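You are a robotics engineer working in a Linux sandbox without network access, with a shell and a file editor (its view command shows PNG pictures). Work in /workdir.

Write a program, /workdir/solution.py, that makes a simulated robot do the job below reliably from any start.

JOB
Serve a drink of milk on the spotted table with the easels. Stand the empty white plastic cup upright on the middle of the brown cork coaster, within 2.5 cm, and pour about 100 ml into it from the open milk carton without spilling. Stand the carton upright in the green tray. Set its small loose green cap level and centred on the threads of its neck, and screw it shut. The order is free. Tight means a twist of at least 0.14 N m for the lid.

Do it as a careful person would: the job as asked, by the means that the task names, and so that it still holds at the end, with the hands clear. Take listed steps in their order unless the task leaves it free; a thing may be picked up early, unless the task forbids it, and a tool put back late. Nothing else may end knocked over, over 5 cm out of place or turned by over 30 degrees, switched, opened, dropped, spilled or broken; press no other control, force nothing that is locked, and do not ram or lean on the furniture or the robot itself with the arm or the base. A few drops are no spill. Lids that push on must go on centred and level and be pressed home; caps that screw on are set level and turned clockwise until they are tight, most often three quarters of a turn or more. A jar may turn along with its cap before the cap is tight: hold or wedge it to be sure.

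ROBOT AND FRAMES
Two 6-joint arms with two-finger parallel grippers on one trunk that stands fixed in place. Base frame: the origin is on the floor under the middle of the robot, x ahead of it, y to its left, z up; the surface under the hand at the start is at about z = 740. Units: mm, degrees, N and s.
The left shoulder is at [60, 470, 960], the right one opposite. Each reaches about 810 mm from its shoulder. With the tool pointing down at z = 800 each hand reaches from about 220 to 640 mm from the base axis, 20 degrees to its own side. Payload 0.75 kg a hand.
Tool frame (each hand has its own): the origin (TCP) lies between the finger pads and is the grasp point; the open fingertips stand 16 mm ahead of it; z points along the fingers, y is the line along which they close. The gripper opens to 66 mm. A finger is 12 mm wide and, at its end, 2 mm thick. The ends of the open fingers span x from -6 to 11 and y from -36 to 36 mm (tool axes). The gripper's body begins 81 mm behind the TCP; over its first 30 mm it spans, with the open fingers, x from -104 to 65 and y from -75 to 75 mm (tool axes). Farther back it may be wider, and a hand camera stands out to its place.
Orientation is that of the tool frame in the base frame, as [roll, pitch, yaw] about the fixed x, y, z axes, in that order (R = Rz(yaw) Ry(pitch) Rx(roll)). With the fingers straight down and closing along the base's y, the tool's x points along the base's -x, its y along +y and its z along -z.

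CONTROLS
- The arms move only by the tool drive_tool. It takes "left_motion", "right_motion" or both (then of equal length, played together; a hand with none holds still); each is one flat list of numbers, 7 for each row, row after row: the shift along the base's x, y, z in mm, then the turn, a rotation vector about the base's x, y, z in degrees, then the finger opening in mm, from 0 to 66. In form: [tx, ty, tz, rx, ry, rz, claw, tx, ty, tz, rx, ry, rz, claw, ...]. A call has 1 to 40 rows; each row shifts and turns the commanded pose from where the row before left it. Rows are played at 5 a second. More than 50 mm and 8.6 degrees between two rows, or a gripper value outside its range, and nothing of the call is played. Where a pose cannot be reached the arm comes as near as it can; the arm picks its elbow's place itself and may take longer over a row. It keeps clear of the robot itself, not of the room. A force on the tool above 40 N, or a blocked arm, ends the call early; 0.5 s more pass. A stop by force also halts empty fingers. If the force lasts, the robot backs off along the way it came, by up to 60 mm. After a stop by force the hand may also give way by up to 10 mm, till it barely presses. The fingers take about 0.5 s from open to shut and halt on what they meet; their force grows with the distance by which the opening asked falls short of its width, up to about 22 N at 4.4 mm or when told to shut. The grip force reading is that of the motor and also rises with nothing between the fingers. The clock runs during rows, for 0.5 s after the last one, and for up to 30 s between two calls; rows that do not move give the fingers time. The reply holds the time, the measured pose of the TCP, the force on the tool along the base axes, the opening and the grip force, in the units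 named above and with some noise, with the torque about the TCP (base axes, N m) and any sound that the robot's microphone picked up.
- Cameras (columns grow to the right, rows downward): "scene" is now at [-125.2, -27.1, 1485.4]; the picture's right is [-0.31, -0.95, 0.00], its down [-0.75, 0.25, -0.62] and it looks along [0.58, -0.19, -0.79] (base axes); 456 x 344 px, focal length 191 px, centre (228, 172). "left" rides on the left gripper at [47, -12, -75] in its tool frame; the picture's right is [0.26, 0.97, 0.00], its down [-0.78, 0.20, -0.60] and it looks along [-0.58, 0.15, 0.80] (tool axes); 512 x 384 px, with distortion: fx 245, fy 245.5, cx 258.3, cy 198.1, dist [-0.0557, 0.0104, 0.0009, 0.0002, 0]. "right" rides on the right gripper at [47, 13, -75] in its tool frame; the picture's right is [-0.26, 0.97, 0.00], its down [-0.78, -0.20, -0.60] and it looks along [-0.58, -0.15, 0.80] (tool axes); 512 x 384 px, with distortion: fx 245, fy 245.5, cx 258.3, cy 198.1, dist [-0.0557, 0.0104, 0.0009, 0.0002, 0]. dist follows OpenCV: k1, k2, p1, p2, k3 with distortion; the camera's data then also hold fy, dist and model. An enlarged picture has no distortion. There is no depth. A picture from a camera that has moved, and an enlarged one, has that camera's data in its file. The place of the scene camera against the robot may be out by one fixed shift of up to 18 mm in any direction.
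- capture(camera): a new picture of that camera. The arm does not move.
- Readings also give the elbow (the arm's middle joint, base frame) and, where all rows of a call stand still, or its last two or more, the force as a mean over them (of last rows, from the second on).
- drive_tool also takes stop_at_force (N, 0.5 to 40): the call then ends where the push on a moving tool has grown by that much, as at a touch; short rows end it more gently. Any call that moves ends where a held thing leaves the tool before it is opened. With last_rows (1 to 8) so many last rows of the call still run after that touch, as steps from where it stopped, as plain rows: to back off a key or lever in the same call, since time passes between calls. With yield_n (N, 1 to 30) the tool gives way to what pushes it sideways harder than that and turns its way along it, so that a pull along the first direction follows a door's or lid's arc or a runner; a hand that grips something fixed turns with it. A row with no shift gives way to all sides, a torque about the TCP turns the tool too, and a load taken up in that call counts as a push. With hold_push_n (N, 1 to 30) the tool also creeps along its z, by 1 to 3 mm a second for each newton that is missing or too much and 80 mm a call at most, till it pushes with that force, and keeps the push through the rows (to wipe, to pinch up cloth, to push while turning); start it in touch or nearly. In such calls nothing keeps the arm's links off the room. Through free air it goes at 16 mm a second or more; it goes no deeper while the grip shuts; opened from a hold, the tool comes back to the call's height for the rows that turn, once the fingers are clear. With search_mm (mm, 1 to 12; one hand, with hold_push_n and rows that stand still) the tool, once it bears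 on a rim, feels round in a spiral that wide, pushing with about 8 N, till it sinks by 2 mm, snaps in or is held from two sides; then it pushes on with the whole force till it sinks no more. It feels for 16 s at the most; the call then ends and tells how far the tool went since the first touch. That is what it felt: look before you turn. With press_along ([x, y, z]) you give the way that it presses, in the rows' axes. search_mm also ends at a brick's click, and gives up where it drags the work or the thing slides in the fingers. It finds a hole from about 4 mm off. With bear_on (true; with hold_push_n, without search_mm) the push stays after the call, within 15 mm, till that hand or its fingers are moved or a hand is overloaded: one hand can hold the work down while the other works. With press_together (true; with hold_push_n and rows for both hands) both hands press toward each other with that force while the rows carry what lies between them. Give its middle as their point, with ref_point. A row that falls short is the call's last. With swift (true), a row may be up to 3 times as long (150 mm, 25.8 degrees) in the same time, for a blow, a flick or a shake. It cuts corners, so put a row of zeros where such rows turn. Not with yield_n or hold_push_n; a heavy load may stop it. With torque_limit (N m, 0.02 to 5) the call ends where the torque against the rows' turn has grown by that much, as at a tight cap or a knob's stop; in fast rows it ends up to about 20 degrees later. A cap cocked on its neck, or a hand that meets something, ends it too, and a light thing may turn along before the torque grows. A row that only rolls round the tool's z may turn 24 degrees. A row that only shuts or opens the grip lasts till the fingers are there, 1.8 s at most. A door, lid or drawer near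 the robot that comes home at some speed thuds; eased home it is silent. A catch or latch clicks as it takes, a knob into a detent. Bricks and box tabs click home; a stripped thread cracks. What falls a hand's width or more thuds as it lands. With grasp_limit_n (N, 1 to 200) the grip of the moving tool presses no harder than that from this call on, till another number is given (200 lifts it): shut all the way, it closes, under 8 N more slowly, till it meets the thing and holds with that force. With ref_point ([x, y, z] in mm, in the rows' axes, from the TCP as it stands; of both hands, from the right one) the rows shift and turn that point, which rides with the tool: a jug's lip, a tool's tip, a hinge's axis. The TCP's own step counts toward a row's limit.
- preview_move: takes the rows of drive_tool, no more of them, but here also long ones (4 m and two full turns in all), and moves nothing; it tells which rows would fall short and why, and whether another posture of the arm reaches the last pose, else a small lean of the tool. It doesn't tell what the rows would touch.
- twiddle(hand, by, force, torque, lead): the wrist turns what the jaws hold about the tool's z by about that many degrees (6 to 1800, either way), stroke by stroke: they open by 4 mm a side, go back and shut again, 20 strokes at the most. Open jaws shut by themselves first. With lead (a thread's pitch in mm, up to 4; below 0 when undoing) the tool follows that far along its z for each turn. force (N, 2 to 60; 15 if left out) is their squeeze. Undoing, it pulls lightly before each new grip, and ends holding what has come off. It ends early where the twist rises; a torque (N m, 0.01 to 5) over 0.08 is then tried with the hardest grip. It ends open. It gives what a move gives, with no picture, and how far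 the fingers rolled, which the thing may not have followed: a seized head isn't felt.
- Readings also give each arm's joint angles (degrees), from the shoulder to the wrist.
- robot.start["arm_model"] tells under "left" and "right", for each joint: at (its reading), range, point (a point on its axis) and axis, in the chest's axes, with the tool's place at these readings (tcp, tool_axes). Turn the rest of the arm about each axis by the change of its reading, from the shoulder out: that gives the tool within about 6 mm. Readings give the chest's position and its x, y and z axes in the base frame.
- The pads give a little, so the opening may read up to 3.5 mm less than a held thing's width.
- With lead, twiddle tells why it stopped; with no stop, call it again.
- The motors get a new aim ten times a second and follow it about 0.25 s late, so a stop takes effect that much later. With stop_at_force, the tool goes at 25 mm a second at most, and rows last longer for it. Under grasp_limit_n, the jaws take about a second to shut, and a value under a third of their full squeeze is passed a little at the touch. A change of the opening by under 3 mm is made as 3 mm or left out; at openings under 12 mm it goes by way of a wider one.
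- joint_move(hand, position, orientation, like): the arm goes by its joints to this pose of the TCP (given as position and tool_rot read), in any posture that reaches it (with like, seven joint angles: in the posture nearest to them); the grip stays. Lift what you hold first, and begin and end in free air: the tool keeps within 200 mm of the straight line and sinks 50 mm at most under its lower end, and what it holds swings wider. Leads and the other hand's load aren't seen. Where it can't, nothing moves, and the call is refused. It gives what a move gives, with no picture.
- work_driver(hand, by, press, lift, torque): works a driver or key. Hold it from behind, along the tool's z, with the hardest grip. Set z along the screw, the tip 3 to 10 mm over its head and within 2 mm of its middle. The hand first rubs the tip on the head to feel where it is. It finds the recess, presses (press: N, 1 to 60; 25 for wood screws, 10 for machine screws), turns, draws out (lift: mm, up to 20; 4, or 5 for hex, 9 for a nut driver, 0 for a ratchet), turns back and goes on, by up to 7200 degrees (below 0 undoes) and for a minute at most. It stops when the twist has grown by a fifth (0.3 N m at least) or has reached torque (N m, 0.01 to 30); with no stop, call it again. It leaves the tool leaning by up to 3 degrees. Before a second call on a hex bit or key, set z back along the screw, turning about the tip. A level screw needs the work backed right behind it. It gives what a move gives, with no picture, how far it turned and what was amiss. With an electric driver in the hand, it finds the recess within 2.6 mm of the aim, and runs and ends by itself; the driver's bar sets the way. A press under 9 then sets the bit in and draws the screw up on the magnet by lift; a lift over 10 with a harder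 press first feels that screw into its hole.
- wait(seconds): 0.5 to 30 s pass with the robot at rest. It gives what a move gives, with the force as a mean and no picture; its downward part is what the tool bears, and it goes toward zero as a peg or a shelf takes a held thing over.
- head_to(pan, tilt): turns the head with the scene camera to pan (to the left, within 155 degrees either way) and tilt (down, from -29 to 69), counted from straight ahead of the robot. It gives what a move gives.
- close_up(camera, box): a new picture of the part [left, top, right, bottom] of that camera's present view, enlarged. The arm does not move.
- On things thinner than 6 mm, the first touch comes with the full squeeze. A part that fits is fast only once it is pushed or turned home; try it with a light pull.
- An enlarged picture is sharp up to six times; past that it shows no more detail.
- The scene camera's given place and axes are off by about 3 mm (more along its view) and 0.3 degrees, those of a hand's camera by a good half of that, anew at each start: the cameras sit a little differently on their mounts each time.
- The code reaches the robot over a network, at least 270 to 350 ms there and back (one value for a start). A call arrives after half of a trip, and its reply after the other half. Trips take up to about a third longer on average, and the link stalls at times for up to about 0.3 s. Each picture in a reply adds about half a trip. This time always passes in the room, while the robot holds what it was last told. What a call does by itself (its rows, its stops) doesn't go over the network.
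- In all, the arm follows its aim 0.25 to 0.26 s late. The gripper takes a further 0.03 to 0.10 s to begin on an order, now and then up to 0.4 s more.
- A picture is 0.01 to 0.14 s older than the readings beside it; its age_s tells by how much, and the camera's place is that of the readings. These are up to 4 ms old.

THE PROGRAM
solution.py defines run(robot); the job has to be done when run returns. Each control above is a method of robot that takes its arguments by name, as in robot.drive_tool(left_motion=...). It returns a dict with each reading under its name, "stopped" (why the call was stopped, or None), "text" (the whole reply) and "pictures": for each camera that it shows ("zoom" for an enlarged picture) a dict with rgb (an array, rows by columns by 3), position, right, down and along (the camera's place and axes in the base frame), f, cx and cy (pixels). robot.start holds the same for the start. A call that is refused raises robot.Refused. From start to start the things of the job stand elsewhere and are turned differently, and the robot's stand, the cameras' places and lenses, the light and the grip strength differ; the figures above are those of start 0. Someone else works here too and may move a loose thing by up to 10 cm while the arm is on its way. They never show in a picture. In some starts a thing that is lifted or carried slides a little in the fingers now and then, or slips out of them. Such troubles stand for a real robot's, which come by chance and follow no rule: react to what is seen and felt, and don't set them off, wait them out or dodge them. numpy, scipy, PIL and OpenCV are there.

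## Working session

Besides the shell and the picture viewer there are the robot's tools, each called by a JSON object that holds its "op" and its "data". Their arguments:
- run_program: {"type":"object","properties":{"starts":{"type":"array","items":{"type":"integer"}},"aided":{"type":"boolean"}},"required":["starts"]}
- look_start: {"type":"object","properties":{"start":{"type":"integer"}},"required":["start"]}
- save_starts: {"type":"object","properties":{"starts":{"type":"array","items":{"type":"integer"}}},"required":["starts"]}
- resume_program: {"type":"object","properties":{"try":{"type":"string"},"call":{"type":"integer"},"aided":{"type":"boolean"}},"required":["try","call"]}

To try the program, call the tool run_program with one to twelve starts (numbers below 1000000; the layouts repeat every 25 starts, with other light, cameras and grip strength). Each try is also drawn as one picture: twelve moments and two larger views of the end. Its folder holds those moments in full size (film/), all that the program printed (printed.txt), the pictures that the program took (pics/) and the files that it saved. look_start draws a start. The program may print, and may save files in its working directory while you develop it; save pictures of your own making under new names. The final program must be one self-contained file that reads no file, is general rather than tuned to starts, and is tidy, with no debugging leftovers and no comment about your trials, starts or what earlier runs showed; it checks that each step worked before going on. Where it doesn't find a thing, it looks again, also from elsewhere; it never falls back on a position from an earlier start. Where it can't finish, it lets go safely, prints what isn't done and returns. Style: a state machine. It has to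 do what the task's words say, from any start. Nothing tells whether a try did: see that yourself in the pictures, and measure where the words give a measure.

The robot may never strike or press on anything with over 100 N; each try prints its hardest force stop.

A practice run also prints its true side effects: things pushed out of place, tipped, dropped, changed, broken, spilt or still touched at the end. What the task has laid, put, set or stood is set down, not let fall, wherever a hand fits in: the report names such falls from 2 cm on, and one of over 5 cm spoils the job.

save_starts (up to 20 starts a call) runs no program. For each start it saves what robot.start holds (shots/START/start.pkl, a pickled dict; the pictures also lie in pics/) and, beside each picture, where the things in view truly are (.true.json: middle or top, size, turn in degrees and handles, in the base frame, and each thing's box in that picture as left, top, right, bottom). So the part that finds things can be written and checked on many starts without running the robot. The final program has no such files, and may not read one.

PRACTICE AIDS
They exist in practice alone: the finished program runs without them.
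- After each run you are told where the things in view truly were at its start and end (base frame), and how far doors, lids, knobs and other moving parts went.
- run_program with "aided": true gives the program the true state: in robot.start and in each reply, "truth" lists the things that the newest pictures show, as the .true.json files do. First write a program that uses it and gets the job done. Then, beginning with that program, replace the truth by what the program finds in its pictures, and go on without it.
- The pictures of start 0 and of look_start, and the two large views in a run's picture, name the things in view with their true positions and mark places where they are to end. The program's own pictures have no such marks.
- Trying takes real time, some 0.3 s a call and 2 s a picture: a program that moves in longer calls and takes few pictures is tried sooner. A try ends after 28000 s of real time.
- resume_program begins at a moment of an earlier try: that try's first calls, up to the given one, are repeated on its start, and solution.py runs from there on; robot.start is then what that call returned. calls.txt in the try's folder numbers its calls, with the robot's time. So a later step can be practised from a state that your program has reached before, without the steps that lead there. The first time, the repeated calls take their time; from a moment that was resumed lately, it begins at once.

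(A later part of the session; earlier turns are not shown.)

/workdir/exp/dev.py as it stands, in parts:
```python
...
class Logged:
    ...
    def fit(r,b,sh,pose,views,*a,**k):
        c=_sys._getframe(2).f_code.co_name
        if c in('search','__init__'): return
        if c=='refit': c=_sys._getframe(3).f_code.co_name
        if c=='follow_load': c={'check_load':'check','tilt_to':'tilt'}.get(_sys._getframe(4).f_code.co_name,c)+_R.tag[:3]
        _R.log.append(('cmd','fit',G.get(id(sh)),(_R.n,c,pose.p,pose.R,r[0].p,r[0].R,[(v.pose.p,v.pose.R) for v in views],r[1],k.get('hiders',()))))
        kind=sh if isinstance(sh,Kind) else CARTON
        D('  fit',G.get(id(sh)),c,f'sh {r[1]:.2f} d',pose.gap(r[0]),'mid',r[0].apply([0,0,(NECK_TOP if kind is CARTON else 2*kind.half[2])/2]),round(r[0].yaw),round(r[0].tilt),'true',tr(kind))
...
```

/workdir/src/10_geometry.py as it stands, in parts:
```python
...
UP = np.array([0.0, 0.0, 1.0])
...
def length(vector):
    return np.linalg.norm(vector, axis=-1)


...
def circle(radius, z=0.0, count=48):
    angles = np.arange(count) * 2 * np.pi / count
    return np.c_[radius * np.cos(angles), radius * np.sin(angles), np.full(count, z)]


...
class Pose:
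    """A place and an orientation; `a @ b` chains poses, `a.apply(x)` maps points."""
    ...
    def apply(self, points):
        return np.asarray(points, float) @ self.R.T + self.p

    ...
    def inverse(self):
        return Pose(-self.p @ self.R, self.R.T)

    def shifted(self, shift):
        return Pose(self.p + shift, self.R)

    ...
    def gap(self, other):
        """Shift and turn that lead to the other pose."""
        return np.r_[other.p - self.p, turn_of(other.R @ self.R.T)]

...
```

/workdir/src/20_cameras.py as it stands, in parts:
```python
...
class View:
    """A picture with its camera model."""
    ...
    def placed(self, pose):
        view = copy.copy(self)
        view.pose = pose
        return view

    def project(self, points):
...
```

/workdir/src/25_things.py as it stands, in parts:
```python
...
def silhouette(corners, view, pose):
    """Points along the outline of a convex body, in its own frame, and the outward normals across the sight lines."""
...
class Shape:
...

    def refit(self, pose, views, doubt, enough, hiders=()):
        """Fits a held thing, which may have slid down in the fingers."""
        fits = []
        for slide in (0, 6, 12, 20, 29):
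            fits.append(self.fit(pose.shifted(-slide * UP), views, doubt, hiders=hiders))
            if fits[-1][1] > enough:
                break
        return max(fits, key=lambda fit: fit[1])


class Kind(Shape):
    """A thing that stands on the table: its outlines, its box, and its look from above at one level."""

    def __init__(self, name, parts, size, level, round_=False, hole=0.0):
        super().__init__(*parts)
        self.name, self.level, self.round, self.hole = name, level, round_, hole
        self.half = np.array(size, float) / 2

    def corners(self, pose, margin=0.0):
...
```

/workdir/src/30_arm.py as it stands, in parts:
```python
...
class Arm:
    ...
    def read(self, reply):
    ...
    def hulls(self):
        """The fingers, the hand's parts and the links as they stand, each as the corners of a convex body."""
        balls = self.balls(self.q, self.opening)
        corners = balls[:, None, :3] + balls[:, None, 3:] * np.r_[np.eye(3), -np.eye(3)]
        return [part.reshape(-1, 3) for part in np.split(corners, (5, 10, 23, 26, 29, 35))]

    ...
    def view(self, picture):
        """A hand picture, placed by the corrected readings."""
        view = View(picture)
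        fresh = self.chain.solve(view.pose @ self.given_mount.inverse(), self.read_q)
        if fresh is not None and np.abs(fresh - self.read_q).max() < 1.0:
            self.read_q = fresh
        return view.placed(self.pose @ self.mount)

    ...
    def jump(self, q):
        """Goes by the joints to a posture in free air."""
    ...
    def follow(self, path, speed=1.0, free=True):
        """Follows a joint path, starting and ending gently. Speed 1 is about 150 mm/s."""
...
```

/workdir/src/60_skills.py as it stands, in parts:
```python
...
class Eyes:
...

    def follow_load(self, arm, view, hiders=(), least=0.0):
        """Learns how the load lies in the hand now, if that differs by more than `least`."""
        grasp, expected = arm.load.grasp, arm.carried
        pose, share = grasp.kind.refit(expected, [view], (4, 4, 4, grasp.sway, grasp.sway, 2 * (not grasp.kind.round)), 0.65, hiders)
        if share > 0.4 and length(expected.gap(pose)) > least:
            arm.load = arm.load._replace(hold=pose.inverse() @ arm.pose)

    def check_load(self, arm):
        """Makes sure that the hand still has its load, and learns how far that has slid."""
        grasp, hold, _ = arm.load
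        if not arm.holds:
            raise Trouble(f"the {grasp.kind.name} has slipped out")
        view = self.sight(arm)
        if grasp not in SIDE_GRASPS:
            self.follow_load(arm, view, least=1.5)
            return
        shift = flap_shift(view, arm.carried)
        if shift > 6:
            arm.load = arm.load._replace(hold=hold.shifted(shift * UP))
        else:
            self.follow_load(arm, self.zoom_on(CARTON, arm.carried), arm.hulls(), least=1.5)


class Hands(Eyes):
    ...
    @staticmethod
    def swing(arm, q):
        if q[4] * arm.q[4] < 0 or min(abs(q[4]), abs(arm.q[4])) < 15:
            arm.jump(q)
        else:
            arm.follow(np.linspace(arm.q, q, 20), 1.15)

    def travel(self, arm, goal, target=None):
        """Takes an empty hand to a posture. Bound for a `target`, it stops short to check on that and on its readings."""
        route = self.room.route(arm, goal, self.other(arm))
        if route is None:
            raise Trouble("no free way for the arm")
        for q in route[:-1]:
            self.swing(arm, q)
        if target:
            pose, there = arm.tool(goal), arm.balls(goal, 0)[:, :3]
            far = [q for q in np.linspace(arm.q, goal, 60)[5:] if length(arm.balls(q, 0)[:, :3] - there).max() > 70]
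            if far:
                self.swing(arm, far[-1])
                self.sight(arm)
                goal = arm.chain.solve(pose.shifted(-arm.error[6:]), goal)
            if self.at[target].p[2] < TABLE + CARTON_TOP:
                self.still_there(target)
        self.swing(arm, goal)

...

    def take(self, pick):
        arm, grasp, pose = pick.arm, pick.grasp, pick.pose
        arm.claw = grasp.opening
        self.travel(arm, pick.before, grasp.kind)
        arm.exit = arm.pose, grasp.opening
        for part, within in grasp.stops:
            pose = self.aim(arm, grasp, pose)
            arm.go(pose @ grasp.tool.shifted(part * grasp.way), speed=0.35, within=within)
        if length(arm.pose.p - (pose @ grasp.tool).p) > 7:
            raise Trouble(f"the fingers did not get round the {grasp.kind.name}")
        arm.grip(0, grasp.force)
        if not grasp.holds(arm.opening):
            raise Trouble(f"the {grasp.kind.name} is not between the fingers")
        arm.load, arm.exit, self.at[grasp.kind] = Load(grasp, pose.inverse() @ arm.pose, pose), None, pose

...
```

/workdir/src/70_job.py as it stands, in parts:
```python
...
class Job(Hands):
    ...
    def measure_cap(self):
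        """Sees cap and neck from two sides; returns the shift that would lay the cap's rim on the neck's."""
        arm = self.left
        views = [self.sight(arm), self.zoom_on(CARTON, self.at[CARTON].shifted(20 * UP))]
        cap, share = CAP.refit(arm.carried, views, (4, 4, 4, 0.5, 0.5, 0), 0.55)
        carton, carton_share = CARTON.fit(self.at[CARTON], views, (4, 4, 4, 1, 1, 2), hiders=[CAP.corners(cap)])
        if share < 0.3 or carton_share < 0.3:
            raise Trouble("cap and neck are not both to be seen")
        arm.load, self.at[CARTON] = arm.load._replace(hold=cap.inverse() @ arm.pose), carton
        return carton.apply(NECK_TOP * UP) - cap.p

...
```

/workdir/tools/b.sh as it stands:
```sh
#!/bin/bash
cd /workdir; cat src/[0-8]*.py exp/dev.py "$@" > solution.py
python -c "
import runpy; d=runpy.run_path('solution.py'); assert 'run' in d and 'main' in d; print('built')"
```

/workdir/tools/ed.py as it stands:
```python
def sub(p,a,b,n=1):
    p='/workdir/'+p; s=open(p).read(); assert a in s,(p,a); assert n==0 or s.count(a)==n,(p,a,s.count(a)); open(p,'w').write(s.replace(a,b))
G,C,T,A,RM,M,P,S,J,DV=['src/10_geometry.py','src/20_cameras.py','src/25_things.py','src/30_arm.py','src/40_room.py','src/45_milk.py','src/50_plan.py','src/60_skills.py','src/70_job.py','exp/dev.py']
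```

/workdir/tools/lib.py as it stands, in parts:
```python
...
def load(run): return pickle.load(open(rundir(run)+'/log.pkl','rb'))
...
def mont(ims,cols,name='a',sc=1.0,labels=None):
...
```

```bash
cd /workdir; cat >> tools/ed.py <<'EOF'
def between(p,a,b,new):
    s=open('/workdir/'+p).read(); i=s.index(a); j=s.index(b,i+1) if b else len(s); open('/workdir/'+p,'w').write(s[:i]+new+s[j:])
EOF
cat > /tmp/e4.py <<'EOF'
exec(open('/workdir/tools/ed.py').read())
between(T,"    def refit(","class Kind(",'''    def refit(self, pose, views, doubt, hiders=()):
        """Fits a held thing, which may have slid down in the fingers."""
        fits = []
        for slide in (0, 6, 12, 20, 29):
            fitted, share = self.fit(pose.shifted(-slide * UP), views, doubt, hiders=hiders)
            fits.append((share - 0.1 * (slide > 0), fitted, share))
            if share > 0.6:
                break
        return max(fits, key=lambda fit: fit[0])[1:]


''')
between(S,"    def follow_load(","    def check_load(",'''    def follow_load(self, arm, view, hiders=(), least=1.5):
        """Learns how the load lies in the hand now, if that differs by more than `least`.

        A far camera can't tell the place along its line of sight: there the likeliest one is taken, and slides go downward.
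        """
        (grasp, hold, _), expected = arm.load, arm.carried
        pose, share = grasp.kind.refit(expected, [view], (4, 4, 4, grasp.sway, grasp.sway, 2 * (not grasp.kind.round)), hiders)
        sight = pose.apply(grasp.kind.level * UP) - view.pose.p
        if length(sight) > 300:
            weighted = sight * (1, 1, 0.2)
            pose = pose.shifted(sight * (weighted @ (arm.pose.p - pose.apply(hold.p))) / (weighted @ sight))
        if share > 0.4 and length(expected.gap(pose)) > least:
            arm.load = arm.load._replace(hold=pose.inverse() @ arm.pose)

''')
sub(S,"self.follow_load(arm, view, least=1.5)","self.follow_load(arm, view)")
sub(S,"arm.hulls(), least=1.5)","arm.hulls())")
between(S,"    def swing(","    def travel(",'''    def swing(arm, q):
        """Goes straight to a posture; rows can't steer a straight wrist, so that stretch is left to joint moves."""
        path = np.linspace(arm.q, q, 30)
        straight = np.flatnonzero(abs(path[:, 4]) < 16)
        if len(straight):
            first, last = max(straight[0] - 1, 0), min(straight[-1] + 1, len(path) - 1)
            if first:
                arm.follow(path[:first + 1], 1.15)
            for stop in np.linspace(path[first], path[last], int(np.abs(path[last] - path[first])[:3].max() / 35) + 2)[1:]:
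                arm.jump(stop)
            path = path[last:]
        if len(path) > 1:
            arm.follow(path, 1.15)

''')
sub(S,'''        arm.claw = grasp.opening
        self.travel(''','''        arm.claw = grasp.opening
        grasp.penalty += 5
        self.travel(''')
sub(S,'''        arm.load, arm.exit, self.at[grasp.kind] =''','''        grasp.penalty -= 5
        arm.load, arm.exit, self.at[grasp.kind] =''')
sub(S,'''    def take(self, pick):
''','''    def take(self, pick):
        """Grips a thing where it stands. A grasp that fails ranks lower from then on."""
''')
sub(J,"CAP.refit(arm.carried, views, (4, 4, 4, 0.5, 0.5, 0), 0.55)","CAP.fit(arm.carried, views, (4, 4, 4, 0.5, 0.5, 0))")
EOF
python /tmp/e4.py; tools/b.sh; cat > /tmp/a.py <<'EOF'
exec(open('/workdir/tools/lib.py').read())
ims=[];lab=[]
def draw(pic,f,shape):
    v=View(pic).placed(Pose(*f[6][0])); im=v.rgb.copy()
    for pose,c in ((Pose(f[2],f[3]),(255,255,0)),(Pose(f[4],f[5]),(255,0,0))):
        for corners,_ in shape.parts:
            for p in v.project(pose.apply(silhouette(corners,v,pose)[0])): cv2.circle(im,(int(round(p[0])),int(round(p[1]))),1,c,-1)
    return im
for r,kind,tag,thr in (('033_start15','CUP','aim',0.5),('033_start10','CUP','check',0.9),('033_start4','CUP','check',0.9),('033_start1','CARTON','checkset',0.7),('033_start10','CARTON','checkset',0.9)):
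    L=load(r); n=-1
    for e in L:
        if e[0]=='capture': pic=list(e[3]['pictures'].values())[0]
        if e[0]=='cmd' and e[1]=='fit' and e[2]==kind and e[3][1].startswith(tag) and e[3][0]!=n:
            n=e[3][0]
            if e[3][7]<thr: ims.append(draw(pic,e[3],eval(kind))); lab.append(f'{r[9:]} {tag} {n} {e[3][7]:.2f}')
mont(ims[:9],3,labels=lab,sc=0.8)
EOF
python /tmp/a.py; ls runs/033_start1 runs/033_start10 runs/033_start4| grep -E "pour|take_carton"
```

```text
built
cp_71_take_carton.pkl
cp_84_pour.pkl
cp_71_take_carton.pkl
cp_86_pour.pkl
cp_102_take_carton.pkl
cp_109_take_carton.pkl
cp_116_take_carton.pkl
cp_67_take_carton.pkl
cp_74_take_carton.pkl
cp_81_take_carton.pkl
cp_88_take_carton.pkl
cp_95_take_carton.pkl
```

View /workdir/view/a.png

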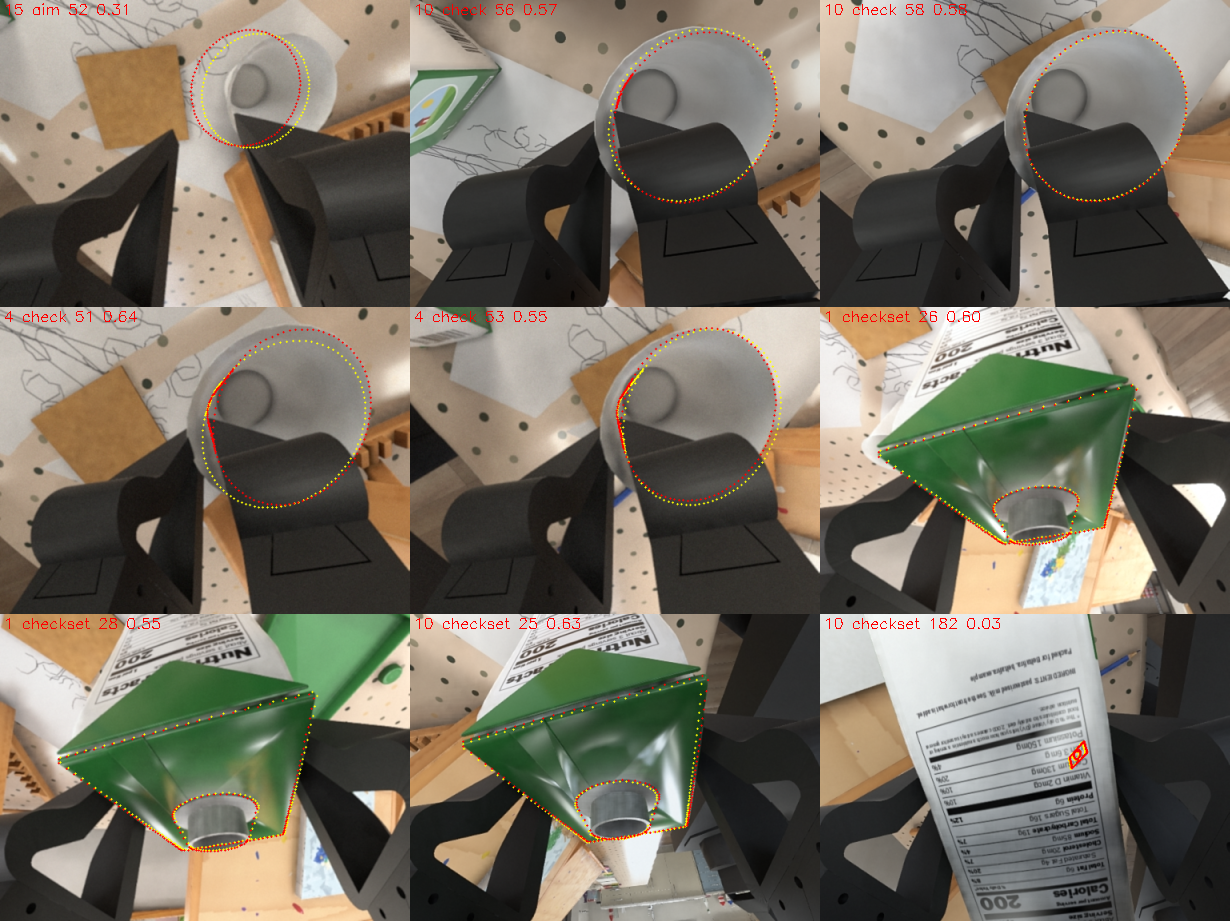

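```bash
cd /workdir && wc -l src/*.py && cat src/70_job.py
```

```text
  134 src/10_geometry.py
  189 src/20_cameras.py
  232 src/25_things.py
  330 src/30_arm.py
  141 src/40_room.py
   48 src/45_milk.py
  301 src/50_plan.py
  259 src/60_skills.py
  368 src/70_job.py
 2002 total


# ---------------------------------------------------------------- the job

class Job(Hands):
    """The state machine. Each state is a method that returns the next one; `choose` goes by what is seen."""

    DRINK, ENOUGH, TIGHT = 100.0, 92.0, 0.22

    def __init__(self, robot):
        super().__init__(robot)
        self.gauge, self.milk, self.goal, self.turned = None, 0.0, None, 0.0
        self.staged = self.served = self.seated = self.shut = False

    def work(self):
        state, visits = self.begin, Counter()
        while state and visits[state] < (60 if state in (self.choose, self.survey, self.recover) else 8):
            visits[state] += 1
            try:
                state = state()
            except (Trouble, self.robot.Refused, ValueError, LookupError) as trouble:
                print(f"{state.__name__}: {trouble}")
                visits[state] += 11 * (state in (self.survey, self.recover))
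                state = self.recover
        self.wind_up()

    def off_centre(self):
        return length((self.at[CUP].p - self.at[COASTER].p)[:2])

    def holding(self, grasps):
        return next((arm for arm in self.arms if arm.load and arm.load.grasp in grasps), None)

    # ---- finding out what is to do

    def begin(self):
        """Ties cameras and arms to the cloth, clears the view, and maps the furniture."""
        pictures = self.robot.start["pictures"]
        if self.scene is None and self.cloth.locate([View(pictures["scene"])], 1.0, 14):
            for arm in self.arms:
                arm.sight(pictures[arm.side], self.cloth)
        for arm in self.arms:
            arm.jump(arm.chain.solve(aimed(self.PARKING[arm.side], 0, 90), arm.q))
        self.robot.head_to(pan=0, tilt=50)
        self.scene = View(self.robot.capture(camera="scene")["pictures"]["scene"])
        views = self.overview()
        located = self.cloth.locate(views, 1.0, 17)
        if located is None:
            raise Trouble("the spotted table is not in view")
        self.scene = self.scene.placed(located[0])
        views = [view.placed(located[0]) for view in views]
        for arm in self.arms:
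            if arm.sighted_at is None:
                self.sight(arm)
        self.furniture = Room(self.right.error[6:] * (1, 1, 0))
        self.search(CARTON, views)
        for number, easel in enumerate(find_easels(views, self.hiders(CUP, arms=False))):
            self.furniture.put_easel(number, *easel)
        for kind in KINDS[1:]:
            self.search(kind, views)
        for kind in KINDS:
            if kind not in self.at:
                self.look_round(kind)
        return self.choose

    def survey(self):
        """Finds all things anew that no hand holds."""
        self.park()
        held = [arm.load.grasp.kind for arm in self.arms if arm.load]
        for kind in KINDS:
            if kind not in held and not (kind is CAP and self.find_cap_on_neck()) and not self.find(kind):
                self.at.pop(kind, None)
                self.look_round(kind)
        return self.choose

    def find_cap_on_neck(self):
        """Looks whether the cap, once it has left the table, sits on the neck."""
        if CARTON in self.at and (self.seated or CAP not in self.at):
            self.at.pop(CAP, None)
            self.seated = shows_cap(self.zoom_on(CARTON, self.at[CARTON]), self.at[CARTON])
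            self.shut &= self.seated
            if self.seated and not self.shut:
                self.at[CAP] = standing(*self.at[CARTON].apply((NECK_TOP - 6) * UP))
        return self.seated

    def choose(self):
        cup_placed = CUP in self.at and self.off_centre() < (22 if self.milk else 14)
        carton_placed = CARTON in self.at and in_tray(self.at[TRAY], self.at[CARTON], 2)
        arm = self.holding(TOP_GRASPS + SIDE_GRASPS)
        if self.holding(RIM_GRASPS):
            return self.set_cup
        if arm:
            if self.goal or arm.slipping:
                return self.let_go if CARTON in self.at else self.set_carton
            if cup_placed and not self.served:
                return self.pour
            if not carton_placed:
                return self.stand_carton if self.served else self.set_carton
            if self.shut or not self.served:
                return self.let_go
            if not self.holding(CAP_GRASPS):
                return self.take_cap
            return self.screw_cap if self.seated else self.seat_cap
        if not self.served and not self.staged:
            return self.stage_carton
        if not cup_placed:
            return self.take_cup
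        if not self.shut:
            return self.take_carton
        return None if carton_placed else self.store_carton

    def recover(self):
        """Frees the hands that hold nothing any more, or only a cap that sits on the neck."""
        for arm in self.arms:
            arm.read(self.robot.wait(seconds=0.5))
            if not arm.holds or self.seated and arm.load.grasp.kind is CAP:
                self.release(arm)
        return self.survey if self.furniture else self.begin

    # ---- moving the carton: that clears the cup's way, and turns the carton for the pouring hand

    def stage_carton(self):
        """Moves the carton if that makes it easier to move the cup and to pour."""
        room, cup = self.room, self.at[COASTER].at_height(TABLE + COASTER_HEIGHT)
        plans = [plan_serving(room, self.right, [self.at[CARTON]], cup, self.scene)]
        if self.off_centre() > 14:
            plans.append(self.plan_cup())
        merit = min(plan[0] if plan else 0 for plan in plans) - 5 * (min(map(self.in_sight, (CUP, COASTER))) < 0.8)
        move = merit < GOOD and plan_staging(room, self.arms, self.at, cup, self.scene)
        if move and move[0] > merit + 2:
            return self.move_carton(move)
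        self.staged = True
        return self.choose if merit > LEAST else self.store_carton

    def store_carton(self):
        move = plan_storing(self.room, self.arms, self.at)
        if move is None:
            raise Trouble("no way to move the carton")
        return self.move_carton(move)

    def move_carton(self, move):
        _, pick, self.goal = move
        self.take(pick)
        return self.set_carton

    def set_carton(self):
        """Sets the carton down at its goal; without one, where it came from; failing that, in the tray."""
        arm, room = self.holding(TOP_GRASPS + SIDE_GRASPS), self.room.changed(CARTON)
        goals = [self.goal or arm.load.origin, *islice(tray_spots(self.at[TRAY], 360), 0, None, 13)]
        goal = self.carry_to(arm, [goal for goal in goals if room.floor_gap(goal.apply(surface(CARTON))) > 4])
        self.still_there(TRAY)
        self.set_down(arm, goal)
        self.staged = True
        return self.let_go

    # ---- the cup

    def cup_goals(self, cup):
        return [standing(*self.at[COASTER].p[:2], TABLE + COASTER_HEIGHT, cup.yaw + swivel) for swivel in (0, -40, 40)]

    def plan_cup(self):
        return plan_move(self.room, plan_picks(self.room, self.arms, self.at[CUP], RIM_GRASPS), self.cup_goals)

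    def take_cup(self):
        move = self.plan_cup()
        if (move is None or move[0] < FAIR) and not in_tray(self.at[TRAY], self.at[CARTON]):
            return self.store_carton
        if move is None:
            raise Trouble("no way to move the cup")
        self.take(move[1])
        return self.set_cup

    def set_cup(self):
        arm = self.holding(RIM_GRASPS)
        self.find(COASTER)
        goal = self.carry_to(arm, self.cup_goals(arm.carried))
        self.still_there(COASTER)
        self.set_down(arm, goal)
        return self.let_go

    # ---- the milk

    def take_carton(self):
        """Takes the carton by its sides: to pour from it, or to hold it while it is capped."""
        room, carton = self.room, self.at[CARTON]
        if self.served:
            ways = ((pick, plan_standing(room, self.arms, self.at, pick.at, pick.grasp, pick.grasp.tool))
                    for pick in plan_picks(room, [self.right], carton, SIDE_GRASPS)[:6])
            plan = best_of((stand and (min(pick.merit, stand[0]), pick) for pick, stand in ways), FAIR - 2)
        else:
            plan = plan_serving(room, self.right, [carton], self.at[CUP], self.scene)
        if plan is None:
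            return self.stage_carton
        self.goal = None
        self.take(plan[1])
        return self.choose

    def pour(self):
        arm, room = self.right, self.room.changed(CARTON)
        cup, hold = self.at[CUP], arm.load.hold
        way = plan_way_to_pour(room, arm, arm.q, hold, cup, plan_pours(room, arm, hold, cup, self.scene))
        if way is None:
            self.staged = False
            return self.let_go if CARTON in self.at else self.set_carton
        _, pour, carry = way
        self.carry(arm, carry)
        if not arm.slipping:
            if not self.still_there(CUP):
                raise Trouble("the cup is not to be seen")
            try:
                self.fill(pour)
            finally:
                if arm.holds:
                    arm.go(*[spout(cup, pour, tilt) @ arm.load.hold for tilt in (FIRST_TILT, READY_TILT)], speed=0.6)
        return self.choose

    def tilt_to(self, pour, tilt, speed=0.4):
        """Tilts the carton over the cup and looks: how it lies in the hand, and how much milk there is."""
        arm, cup = self.right, self.at[CUP]
        arm.go(spout(cup, pour, tilt) @ arm.load.hold, speed=speed)
        view = self.zoom(cup.p + 95 * UP, 66)
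        self.follow_load(arm, view, arm.hulls(), least=2.0)
        hiders = [CARTON.corners(arm.carried, 3), *arm.hulls()]
        if tilt <= READY_TILT and not self.milk:
            self.gauge = Gauge(cup, view, hiders)
        return self.gauge.read(cup, view, hiders)

    def fill(self, pour):
        """Tilts on by small steps, keeps the flow to a thin stream, and stops ahead of the mark."""
        tilt, flow = FIRST_TILT, 0.0
        self.tilt_to(pour, READY_TILT)
        while not self.served:
            since = self.right.time
            seen = self.tilt_to(pour, tilt)
            span = self.right.time - since
            if self.milk:
                surprise = np.clip(seen - self.milk - flow * span, -10, 20) if seen else 0.0
                self.milk, flow = self.milk + flow * span + 0.7 * surprise, max(flow + 0.4 * surprise / span, 0)
            elif seen:
                self.milk, flow = min(seen, 50), 4.0
            dry = tilt >= LAST_TILT and flow < 0.5
            if self.milk + 1.8 * flow > self.DRINK or dry:
                self.tilt_to(pour, tilt - 14, speed=1.0)
                self.robot.wait(seconds=3)
                self.milk, flow = self.tilt_to(pour, tilt - 14) or self.milk, 0.0
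                self.served = self.milk > self.ENOUGH or dry
            else:
                wanted = np.clip((self.DRINK - self.milk) / 7, 3, 5.5)
                step = np.clip(0.5 + 0.2 * (wanted - flow), 0, 1.5) if self.milk else 0.9
                tilt = min(tilt + step, LAST_TILT)

    def stand_carton(self):
        arm = self.right
        self.find(TRAY)
        plan = plan_standing(self.room, self.arms, self.at, arm.q, arm.load.grasp, arm.load.hold)
        if plan is None:
            return self.let_go if CARTON in self.at else self.set_carton
        self.carry(arm, plan[1])
        self.still_there(TRAY)
        self.set_down(arm, plan[2])
        if not self.confirm(CARTON, self.at[CARTON], 0.4):
            self.release(arm)
            raise Trouble("the carton does not stand as it should")
        return self.choose

    # ---- the cap

    def take_cap(self):
        if not self.seated and not self.find(CAP):
            raise Trouble("the cap is not to be seen")
        if self.seated:
            plan = best_of((pick.merit, pick) for pick in plan_picks(self.room, [self.left], self.at[CAP], CAP_GRASPS))
        else:
            plan = plan_capping(self.room, self.left, self.at, self.other(self.left))
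        if plan is None:
            return self.stand_carton
        self.take(plan[1])
        return self.choose

    def measure_cap(self):
        """Sees cap and neck from two sides; returns the shift that would lay the cap's rim on the neck's."""
        arm = self.left
        views = [self.sight(arm), self.zoom_on(CARTON, self.at[CARTON].shifted(20 * UP))]
        cap, share = CAP.fit(arm.carried, views, (4, 4, 4, 0.5, 0.5, 0))
        carton, carton_share = CARTON.fit(self.at[CARTON], views, (4, 4, 4, 1, 1, 2), hiders=[CAP.corners(cap)])
        if share < 0.3 or carton_share < 0.3:
            raise Trouble("cap and neck are not both to be seen")
        arm.load, self.at[CARTON] = arm.load._replace(hold=cap.inverse() @ arm.pose), carton
        return carton.apply(NECK_TOP * UP) - cap.p

    def seat_cap(self):
        arm = self.left
        self.carry_to(arm, over_neck(self.at[CARTON]))
        level = aimed((0, 0, 0), arm.carried.yaw, 90).R
        for _ in range(4):
            for height in (12, 4):
                arm.go(Pose(self.measure_cap() + arm.pose.p + height * UP, level), speed=0.3, within=0.8)
            arm.lower(9, 3.0)
            miss = self.measure_cap()
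            if miss[2] > 2.5 and length(miss[:2]) < 3:
                self.seated, self.turned = True, 0.0
                return self.screw_cap
            arm.go(arm.pose.shifted(14 * UP), speed=0.3)
        raise Trouble("the cap does not go onto the threads")

    def regrip_cap(self):
        """Takes the seated cap anew, at the full depth and with the wrist turned back."""
        arm = self.left
        arm.relax()
        arm.grip(arm.load.grasp.opening - 6)
        arm.roll(min(arm.read_q[5] - 90, 0))
        if arm.slide > 1.5:
            arm.go(arm.pose.shifted(-arm.slide * UP), speed=0.2, within=0.8)
            arm.load = arm.load._replace(hold=arm.load.grasp.tool)
        arm.grip(0, arm.load.grasp.force)

    def screw_cap(self):
        """Turns the cap until its twist says tight twice running. One that binds at once is cocked, and is set anew."""
        arm, twists = self.left, [0.0, 0.0]
        self.at.pop(CAP, None)
        while min(twists[-2:]) < self.TIGHT and twists[-1] < 1.7 * self.TIGHT:
            if self.turned > 900 or not arm.holds:
                self.seated = False
                raise Trouble("the cap does not get tight")
            travel = arm.read_q[5] - arm.chain.low[5] - 12
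            if travel < 10 or arm.slipping:
                self.regrip_cap()
            else:
                step = min(travel, 45 if self.turned < 180 and twists[-1] < 0.1 else 12 if twists[-1] < 0.18 else 7)
                arm.roll(step)
                self.turned += step
                twists.append(arm.twist)
        if self.turned < 130:
            arm.roll(-self.turned - 30)
            self.seated = False
            raise Trouble("the cap is cocked")
        self.shut = True
        return self.let_go

    # ---- the end

    def let_go(self):
        for arm in self.arms[::-1]:
            if arm.load:
                arm.relax()
                self.release(arm)
        self.goal = None
        return self.survey

    def wind_up(self):
        """Puts down what is still held, and tells what is not done."""
        for arm in self.arms[::-1]:
            try:
                if arm.holds and arm.load.grasp.kind not in self.at and not (self.seated and arm is self.left):
                    self.set_down(arm, self.carry_to(arm, [arm.load.origin]))
                self.release(arm)
            except (Trouble, self.robot.Refused) as trouble:
                print(f"the {arm.side} hand could not be freed: {trouble}")
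        known = self.at.keys()
        done = {"the cup is not on the coaster": {CUP, COASTER} <= known and self.off_centre() < 25,
                f"the cup holds only {self.milk:.0f} ml": self.milk > self.ENOUGH,
                "the carton is not in the tray": {CARTON, TRAY} <= known and in_tray(self.at[TRAY], self.at[CARTON]),
                "the cap is not screwed on": self.shut}
        missing = [words for words, true in done.items() if not true]
        print("Not done: " + "; ".join(missing) if missing else f"Done: {self.milk:.0f} ml served, carton shut and in the tray.")


def run(robot):
    Job(robot).work()
```

```bash
cd /workdir && cat src/60_skills.py
```

```text
# ---------------------------------------------------------------- looking and handling

class Eyes:
    """Keeps track of where the things stand."""

    SURE = {CARTON: 0.55, CUP: 0.5, TRAY: 0.35, COASTER: 0.35, CAP: 0.55}

    def __init__(self, robot):
        self.robot, self.cloth, self.at = robot, Cloth(), {}
        self.arms = self.right, self.left = Arm(robot, "right"), Arm(robot, "left")
        self.scene = self.furniture = None

    @property
    def room(self):
        room = self.furniture
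        for kind, pose in self.at.items():
            room = room.changed(kind, pose)
        return room

    def zoom(self, point, radius):
        reply = self.robot.close_up(camera="scene", box=self.scene.box(np.array(point, float), radius))
        return View(reply["pictures"]["zoom"]).placed(self.scene.pose)

    def zoom_on(self, kind, pose):
        return self.zoom(pose.apply(kind.level * UP), length(kind.half[:2]))

    def overview(self):
        return [self.zoom((430, y, TABLE), 250) for y in (260, -260)]

    def sight(self, arm):
        """A picture from a hand's camera, by which its readings are corrected as well."""
        picture = self.robot.capture(camera=arm.side)["pictures"][arm.side]
        if not arm.load or arm.load.grasp.kind is CAP:
            arm.sight(picture, self.cloth)
        return arm.view(picture)

    def hiders(self, kind, arms=True):
        """The tall things that may stand in front of this one, and the arms that hang over it."""
        poses = {**{arm.load.grasp.kind: arm.carried for arm in self.arms if arm.load}, **self.at}
        taller = {CARTON: (), CUP: (CARTON,)}.get(kind, (CARTON, CUP))
        hulls = [hull for arm in self.arms if arms for hull in arm.hulls()]
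        return hulls + [tall.corners(poses[tall], 1) for tall in taller if tall in poses]

    def in_sight(self, kind):
        """The share of a thing's outline that nothing hides from the scene camera."""
        outline = self.at[kind].apply(silhouette(kind.parts[0][0], self.scene, self.at[kind])[0])
        return 1 - hidden(self.scene, outline, self.hiders(kind)).mean()

    def level(self, kind, pose):
        """The height on which a thing stands at that place."""
        for support, top in ((TRAY, TRAY_FLOOR), (COASTER, COASTER_HEIGHT)):
            if kind not in (TRAY, COASTER) and support in self.at:
                if np.all(np.abs(self.at[support].local(pose.p)[:2]) < support.half[:2]):
                    return TABLE + top
        return TABLE

    def confirm(self, kind, guess, enough, view=None):
        """Takes the thing's pose from a close view of the guessed place, if enough of its outline shows there."""
        pose = standing(*guess.p[:2], self.level(kind, guess), guess.yaw)
        pose, share = kind.fit(pose, [view or self.zoom_on(kind, pose)], hiders=self.hiders(kind, view is None))
        if share > enough:
            self.at[kind] = pose
        return share > enough

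    def search(self, kind, views, by_hand=False):
        """Looks for a thing all over the table or, if it had a place, round that."""
        def possible(points):
            near = length((points - self.at[kind].p)[..., :2]) < 140 if kind in self.at else True
            return near & self.furniture.vacant(points)

        found = kind.search(views, self.hiders(kind, not by_hand), possible)
        return found is not None and self.confirm(kind, found[0], self.SURE[kind], views[0] if by_hand else None)

    def find(self, kind):
        """Looks for a thing where it was, then elsewhere. One that can't be seen there is taken to have stayed."""
        sight = self.in_sight(kind) if kind in self.at else None
        if sight and sight > 0.3 and self.confirm(kind, self.at[kind], (self.SURE[kind] + 0.12) * min(sight / 0.8, 1)):
            return True
        return self.search(kind, self.overview()) or sight is not None and sight < 0.45

    def still_there(self, kind):
        """Raises if the thing is seen elsewhere than it was; tells whether it was found at all."""
        before, found = self.at[kind], self.find(kind)
        if length(self.at[kind].p - before.p) > 8:
            raise Trouble(f"the {kind.name} has been moved")
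        return found

    def follow_load(self, arm, view, hiders=(), least=1.5):
        """Learns how the load lies in the hand now, if that differs by more than `least`.

        A far camera can't tell the place along its line of sight: there the likeliest one is taken, and slides go downward.
        """
        (grasp, hold, _), expected = arm.load, arm.carried
        pose, share = grasp.kind.refit(expected, [view], (4, 4, 4, grasp.sway, grasp.sway, 2 * (not grasp.kind.round)), hiders)
        sight = pose.apply(grasp.kind.level * UP) - view.pose.p
        if length(sight) > 300:
            weighted = sight * (1, 1, 0.2)
            pose = pose.shifted(sight * (weighted @ (arm.pose.p - pose.apply(hold.p))) / (weighted @ sight))
        if share > 0.4 and length(expected.gap(pose)) > least:
            arm.load = arm.load._replace(hold=pose.inverse() @ arm.pose)

    def check_load(self, arm):
        """Makes sure that the hand still has its load, and learns how far that has slid."""
        grasp, hold, _ = arm.load
        if not arm.holds:
            raise Trouble(f"the {grasp.kind.name} has slipped out")
        view = self.sight(arm)
        if grasp not in SIDE_GRASPS:
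            self.follow_load(arm, view)
            return
        shift = flap_shift(view, arm.carried)
        if shift > 6:
            arm.load = arm.load._replace(hold=hold.shifted(shift * UP))
        else:
            self.follow_load(arm, self.zoom_on(CARTON, arm.carried), arm.hulls())


class Hands(Eyes):
    """Moves the arms about, takes things and sets them down."""

    PARKING = {"right": (250, -560, 1080), "left": (230, 400, 1080)}
    LOOKOUTS = {"right": [(320, -260, 1040), (240, -80, 1020)], "left": [(220, 220, 1040), (260, 80, 1020)]}

    def other(self, arm):
        other = self.left if arm is self.right else self.right
        return other.balls(other.q, other.opening)

    @staticmethod
    def swing(arm, q):
        """Goes straight to a posture; rows can't steer a straight wrist, so that stretch is left to joint moves."""
        path = np.linspace(arm.q, q, 30)
        straight = np.flatnonzero(abs(path[:, 4]) < 16)
        if len(straight):
            first, last = max(straight[0] - 1, 0), min(straight[-1] + 1, len(path) - 1)
            if first:
                arm.follow(path[:first + 1], 1.15)
            for stop in np.linspace(path[first], path[last], int(np.abs(path[last] - path[first])[:3].max() / 35) + 2)[1:]:
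                arm.jump(stop)
            path = path[last:]
        if len(path) > 1:
            arm.follow(path, 1.15)

    def travel(self, arm, goal, target=None):
        """Takes an empty hand to a posture. Bound for a `target`, it stops short to check on that and on its readings."""
        route = self.room.route(arm, goal, self.other(arm))
        if route is None:
            raise Trouble("no free way for the arm")
        for q in route[:-1]:
            self.swing(arm, q)
        if target:
            pose, there = arm.tool(goal), arm.balls(goal, 0)[:, :3]
            far = [q for q in np.linspace(arm.q, goal, 60)[5:] if length(arm.balls(q, 0)[:, :3] - there).max() > 70]
            if far:
                self.swing(arm, far[-1])
                self.sight(arm)
                goal = arm.chain.solve(pose.shifted(-arm.error[6:]), goal)
            if self.at[target].p[2] < TABLE + CARTON_TOP:
                self.still_there(target)
        self.swing(arm, goal)

    def hover(self, arm, point):
        """Takes an empty hand, pointing down, to a place high above the table."""
        pose = aimed(point, 0, 90)
        if length(arm.pose.gap(pose)) > 30:
            self.travel(arm, max(arm.postures(pose), key=lambda q: q[4]))

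    def park(self):
        for arm in self.arms[::-1]:
            if not arm.load:
                self.hover(arm, self.PARKING[arm.side])

    def look_round(self, kind):
        """Looks for a thing with the free hands' cameras."""
        for arm in (self.arms if kind is not CAP else self.arms[::-1]):
            for point in () if arm.load else self.LOOKOUTS[arm.side]:
                self.hover(arm, point)
                if self.search(kind, [self.sight(arm)], by_hand=True):
                    return self.park()
            self.park()
        raise Trouble(f"the {kind.name} can't be found")

    def aim(self, arm, grasp, pose):
        """The pose of a thing as the hand's camera sees it from close by."""
        kind, view = grasp.kind, self.sight(arm)
        seen, share = grasp.shape.fit(pose, [view], (5, 5, grasp.depth_doubt, 0, 0, 2 * (not kind.round)), (9, 6, 4, 2.5, 1.5, 1.5))
        if share < 0.35:
            raise Trouble(f"the {kind.name} is not in front of the hand")
        return seen

    def take(self, pick):
        """Grips a thing where it stands. A grasp that fails ranks lower from then on."""
        arm, grasp, pose = pick.arm, pick.grasp, pick.pose
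        arm.claw = grasp.opening
        grasp.penalty += 5
        self.travel(arm, pick.before, grasp.kind)
        arm.exit = arm.pose, grasp.opening
        for part, within in grasp.stops:
            pose = self.aim(arm, grasp, pose)
            arm.go(pose @ grasp.tool.shifted(part * grasp.way), speed=0.35, within=within)
        if length(arm.pose.p - (pose @ grasp.tool).p) > 7:
            raise Trouble(f"the fingers did not get round the {grasp.kind.name}")
        arm.grip(0, grasp.force)
        if not grasp.holds(arm.opening):
            raise Trouble(f"the {grasp.kind.name} is not between the fingers")
        grasp.penalty -= 5
        arm.load, arm.exit, self.at[grasp.kind] = Load(grasp, pose.inverse() @ arm.pose, pose), None, pose

    def carry(self, arm, carry):
        """Lifts the load and carries it on; one that doesn't come up well is put back."""
        kind, slide = arm.load.grasp.kind, arm.slide
        stood = self.at.pop(kind, None)
        for pose in carry.slide:
            arm.go(pose, speed=0.25, free=False)
        if stood:
            arm.load = arm.load._replace(origin=standing(*arm.carried.p[:2], self.level(kind, arm.carried), arm.carried.yaw))
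        arm.go(carry.poses[0], speed=0.4, within=5)
        weak = arm.pose.p[2] < carry.poses[0].p[2] - 10
        if weak:
            arm.strength = min(arm.strength, arm.burden(arm.q)) - 0.3
            arm.relax()
        self.check_load(arm)
        if stood and (weak or arm.slipping):
            self.set_down(arm, arm.load.origin)
            self.release(arm)
            raise Trouble(f"the {kind.name} did not come up with the hand")
        arm.go(*[pose.shifted(max(arm.slide - slide, 0) * UP) for pose in carry.poses[1:]], speed=0.7)
        self.check_load(arm)

    def carry_to(self, arm, goals):
        """Carries the load to above the first goal that there is a good way to; returns that goal."""
        grasp, hold, _ = arm.load
        room = self.room.changed(grasp.kind)
        ways = ((plan_carry(room, arm, arm.q, grasp.kind, hold, goal, self.other(arm)), goal) for goal in goals)
        best = best_of(carry and (carry.merit, carry, goal) for carry, goal in ways)
        if best is None:
            raise Trouble(f"no free way for the {grasp.kind.name}")
        self.carry(arm, best[1])
        return best[2]

    def set_down(self, arm, goal):
        """Lowers the load onto a place below it, until it stands there."""
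        kind = arm.load.grasp.kind
        arm.go((goal @ arm.load.hold).shifted(9 * UP), speed=0.35)
        if not arm.lower(arm.carried.p[2] - goal.p[2], 5.0):
            raise Trouble(f"the {kind.name} finds nothing to stand on")
        arm.relax()
        self.at[kind] = standing(*arm.carried.p[:2], goal.p[2], arm.carried.yaw)

    def release(self, arm):
        """Opens the hand and backs it out the way it came."""
        if arm.load:
            grasp = arm.load.grasp
            arm.load, arm.exit = None, (arm.pose @ grasp.tool.inverse() @ grasp.before, grasp.opening)
        if arm.exit:
            (pose, opening), arm.exit = arm.exit, None
            arm.grip(opening)
            arm.go(pose, speed=0.4)
```

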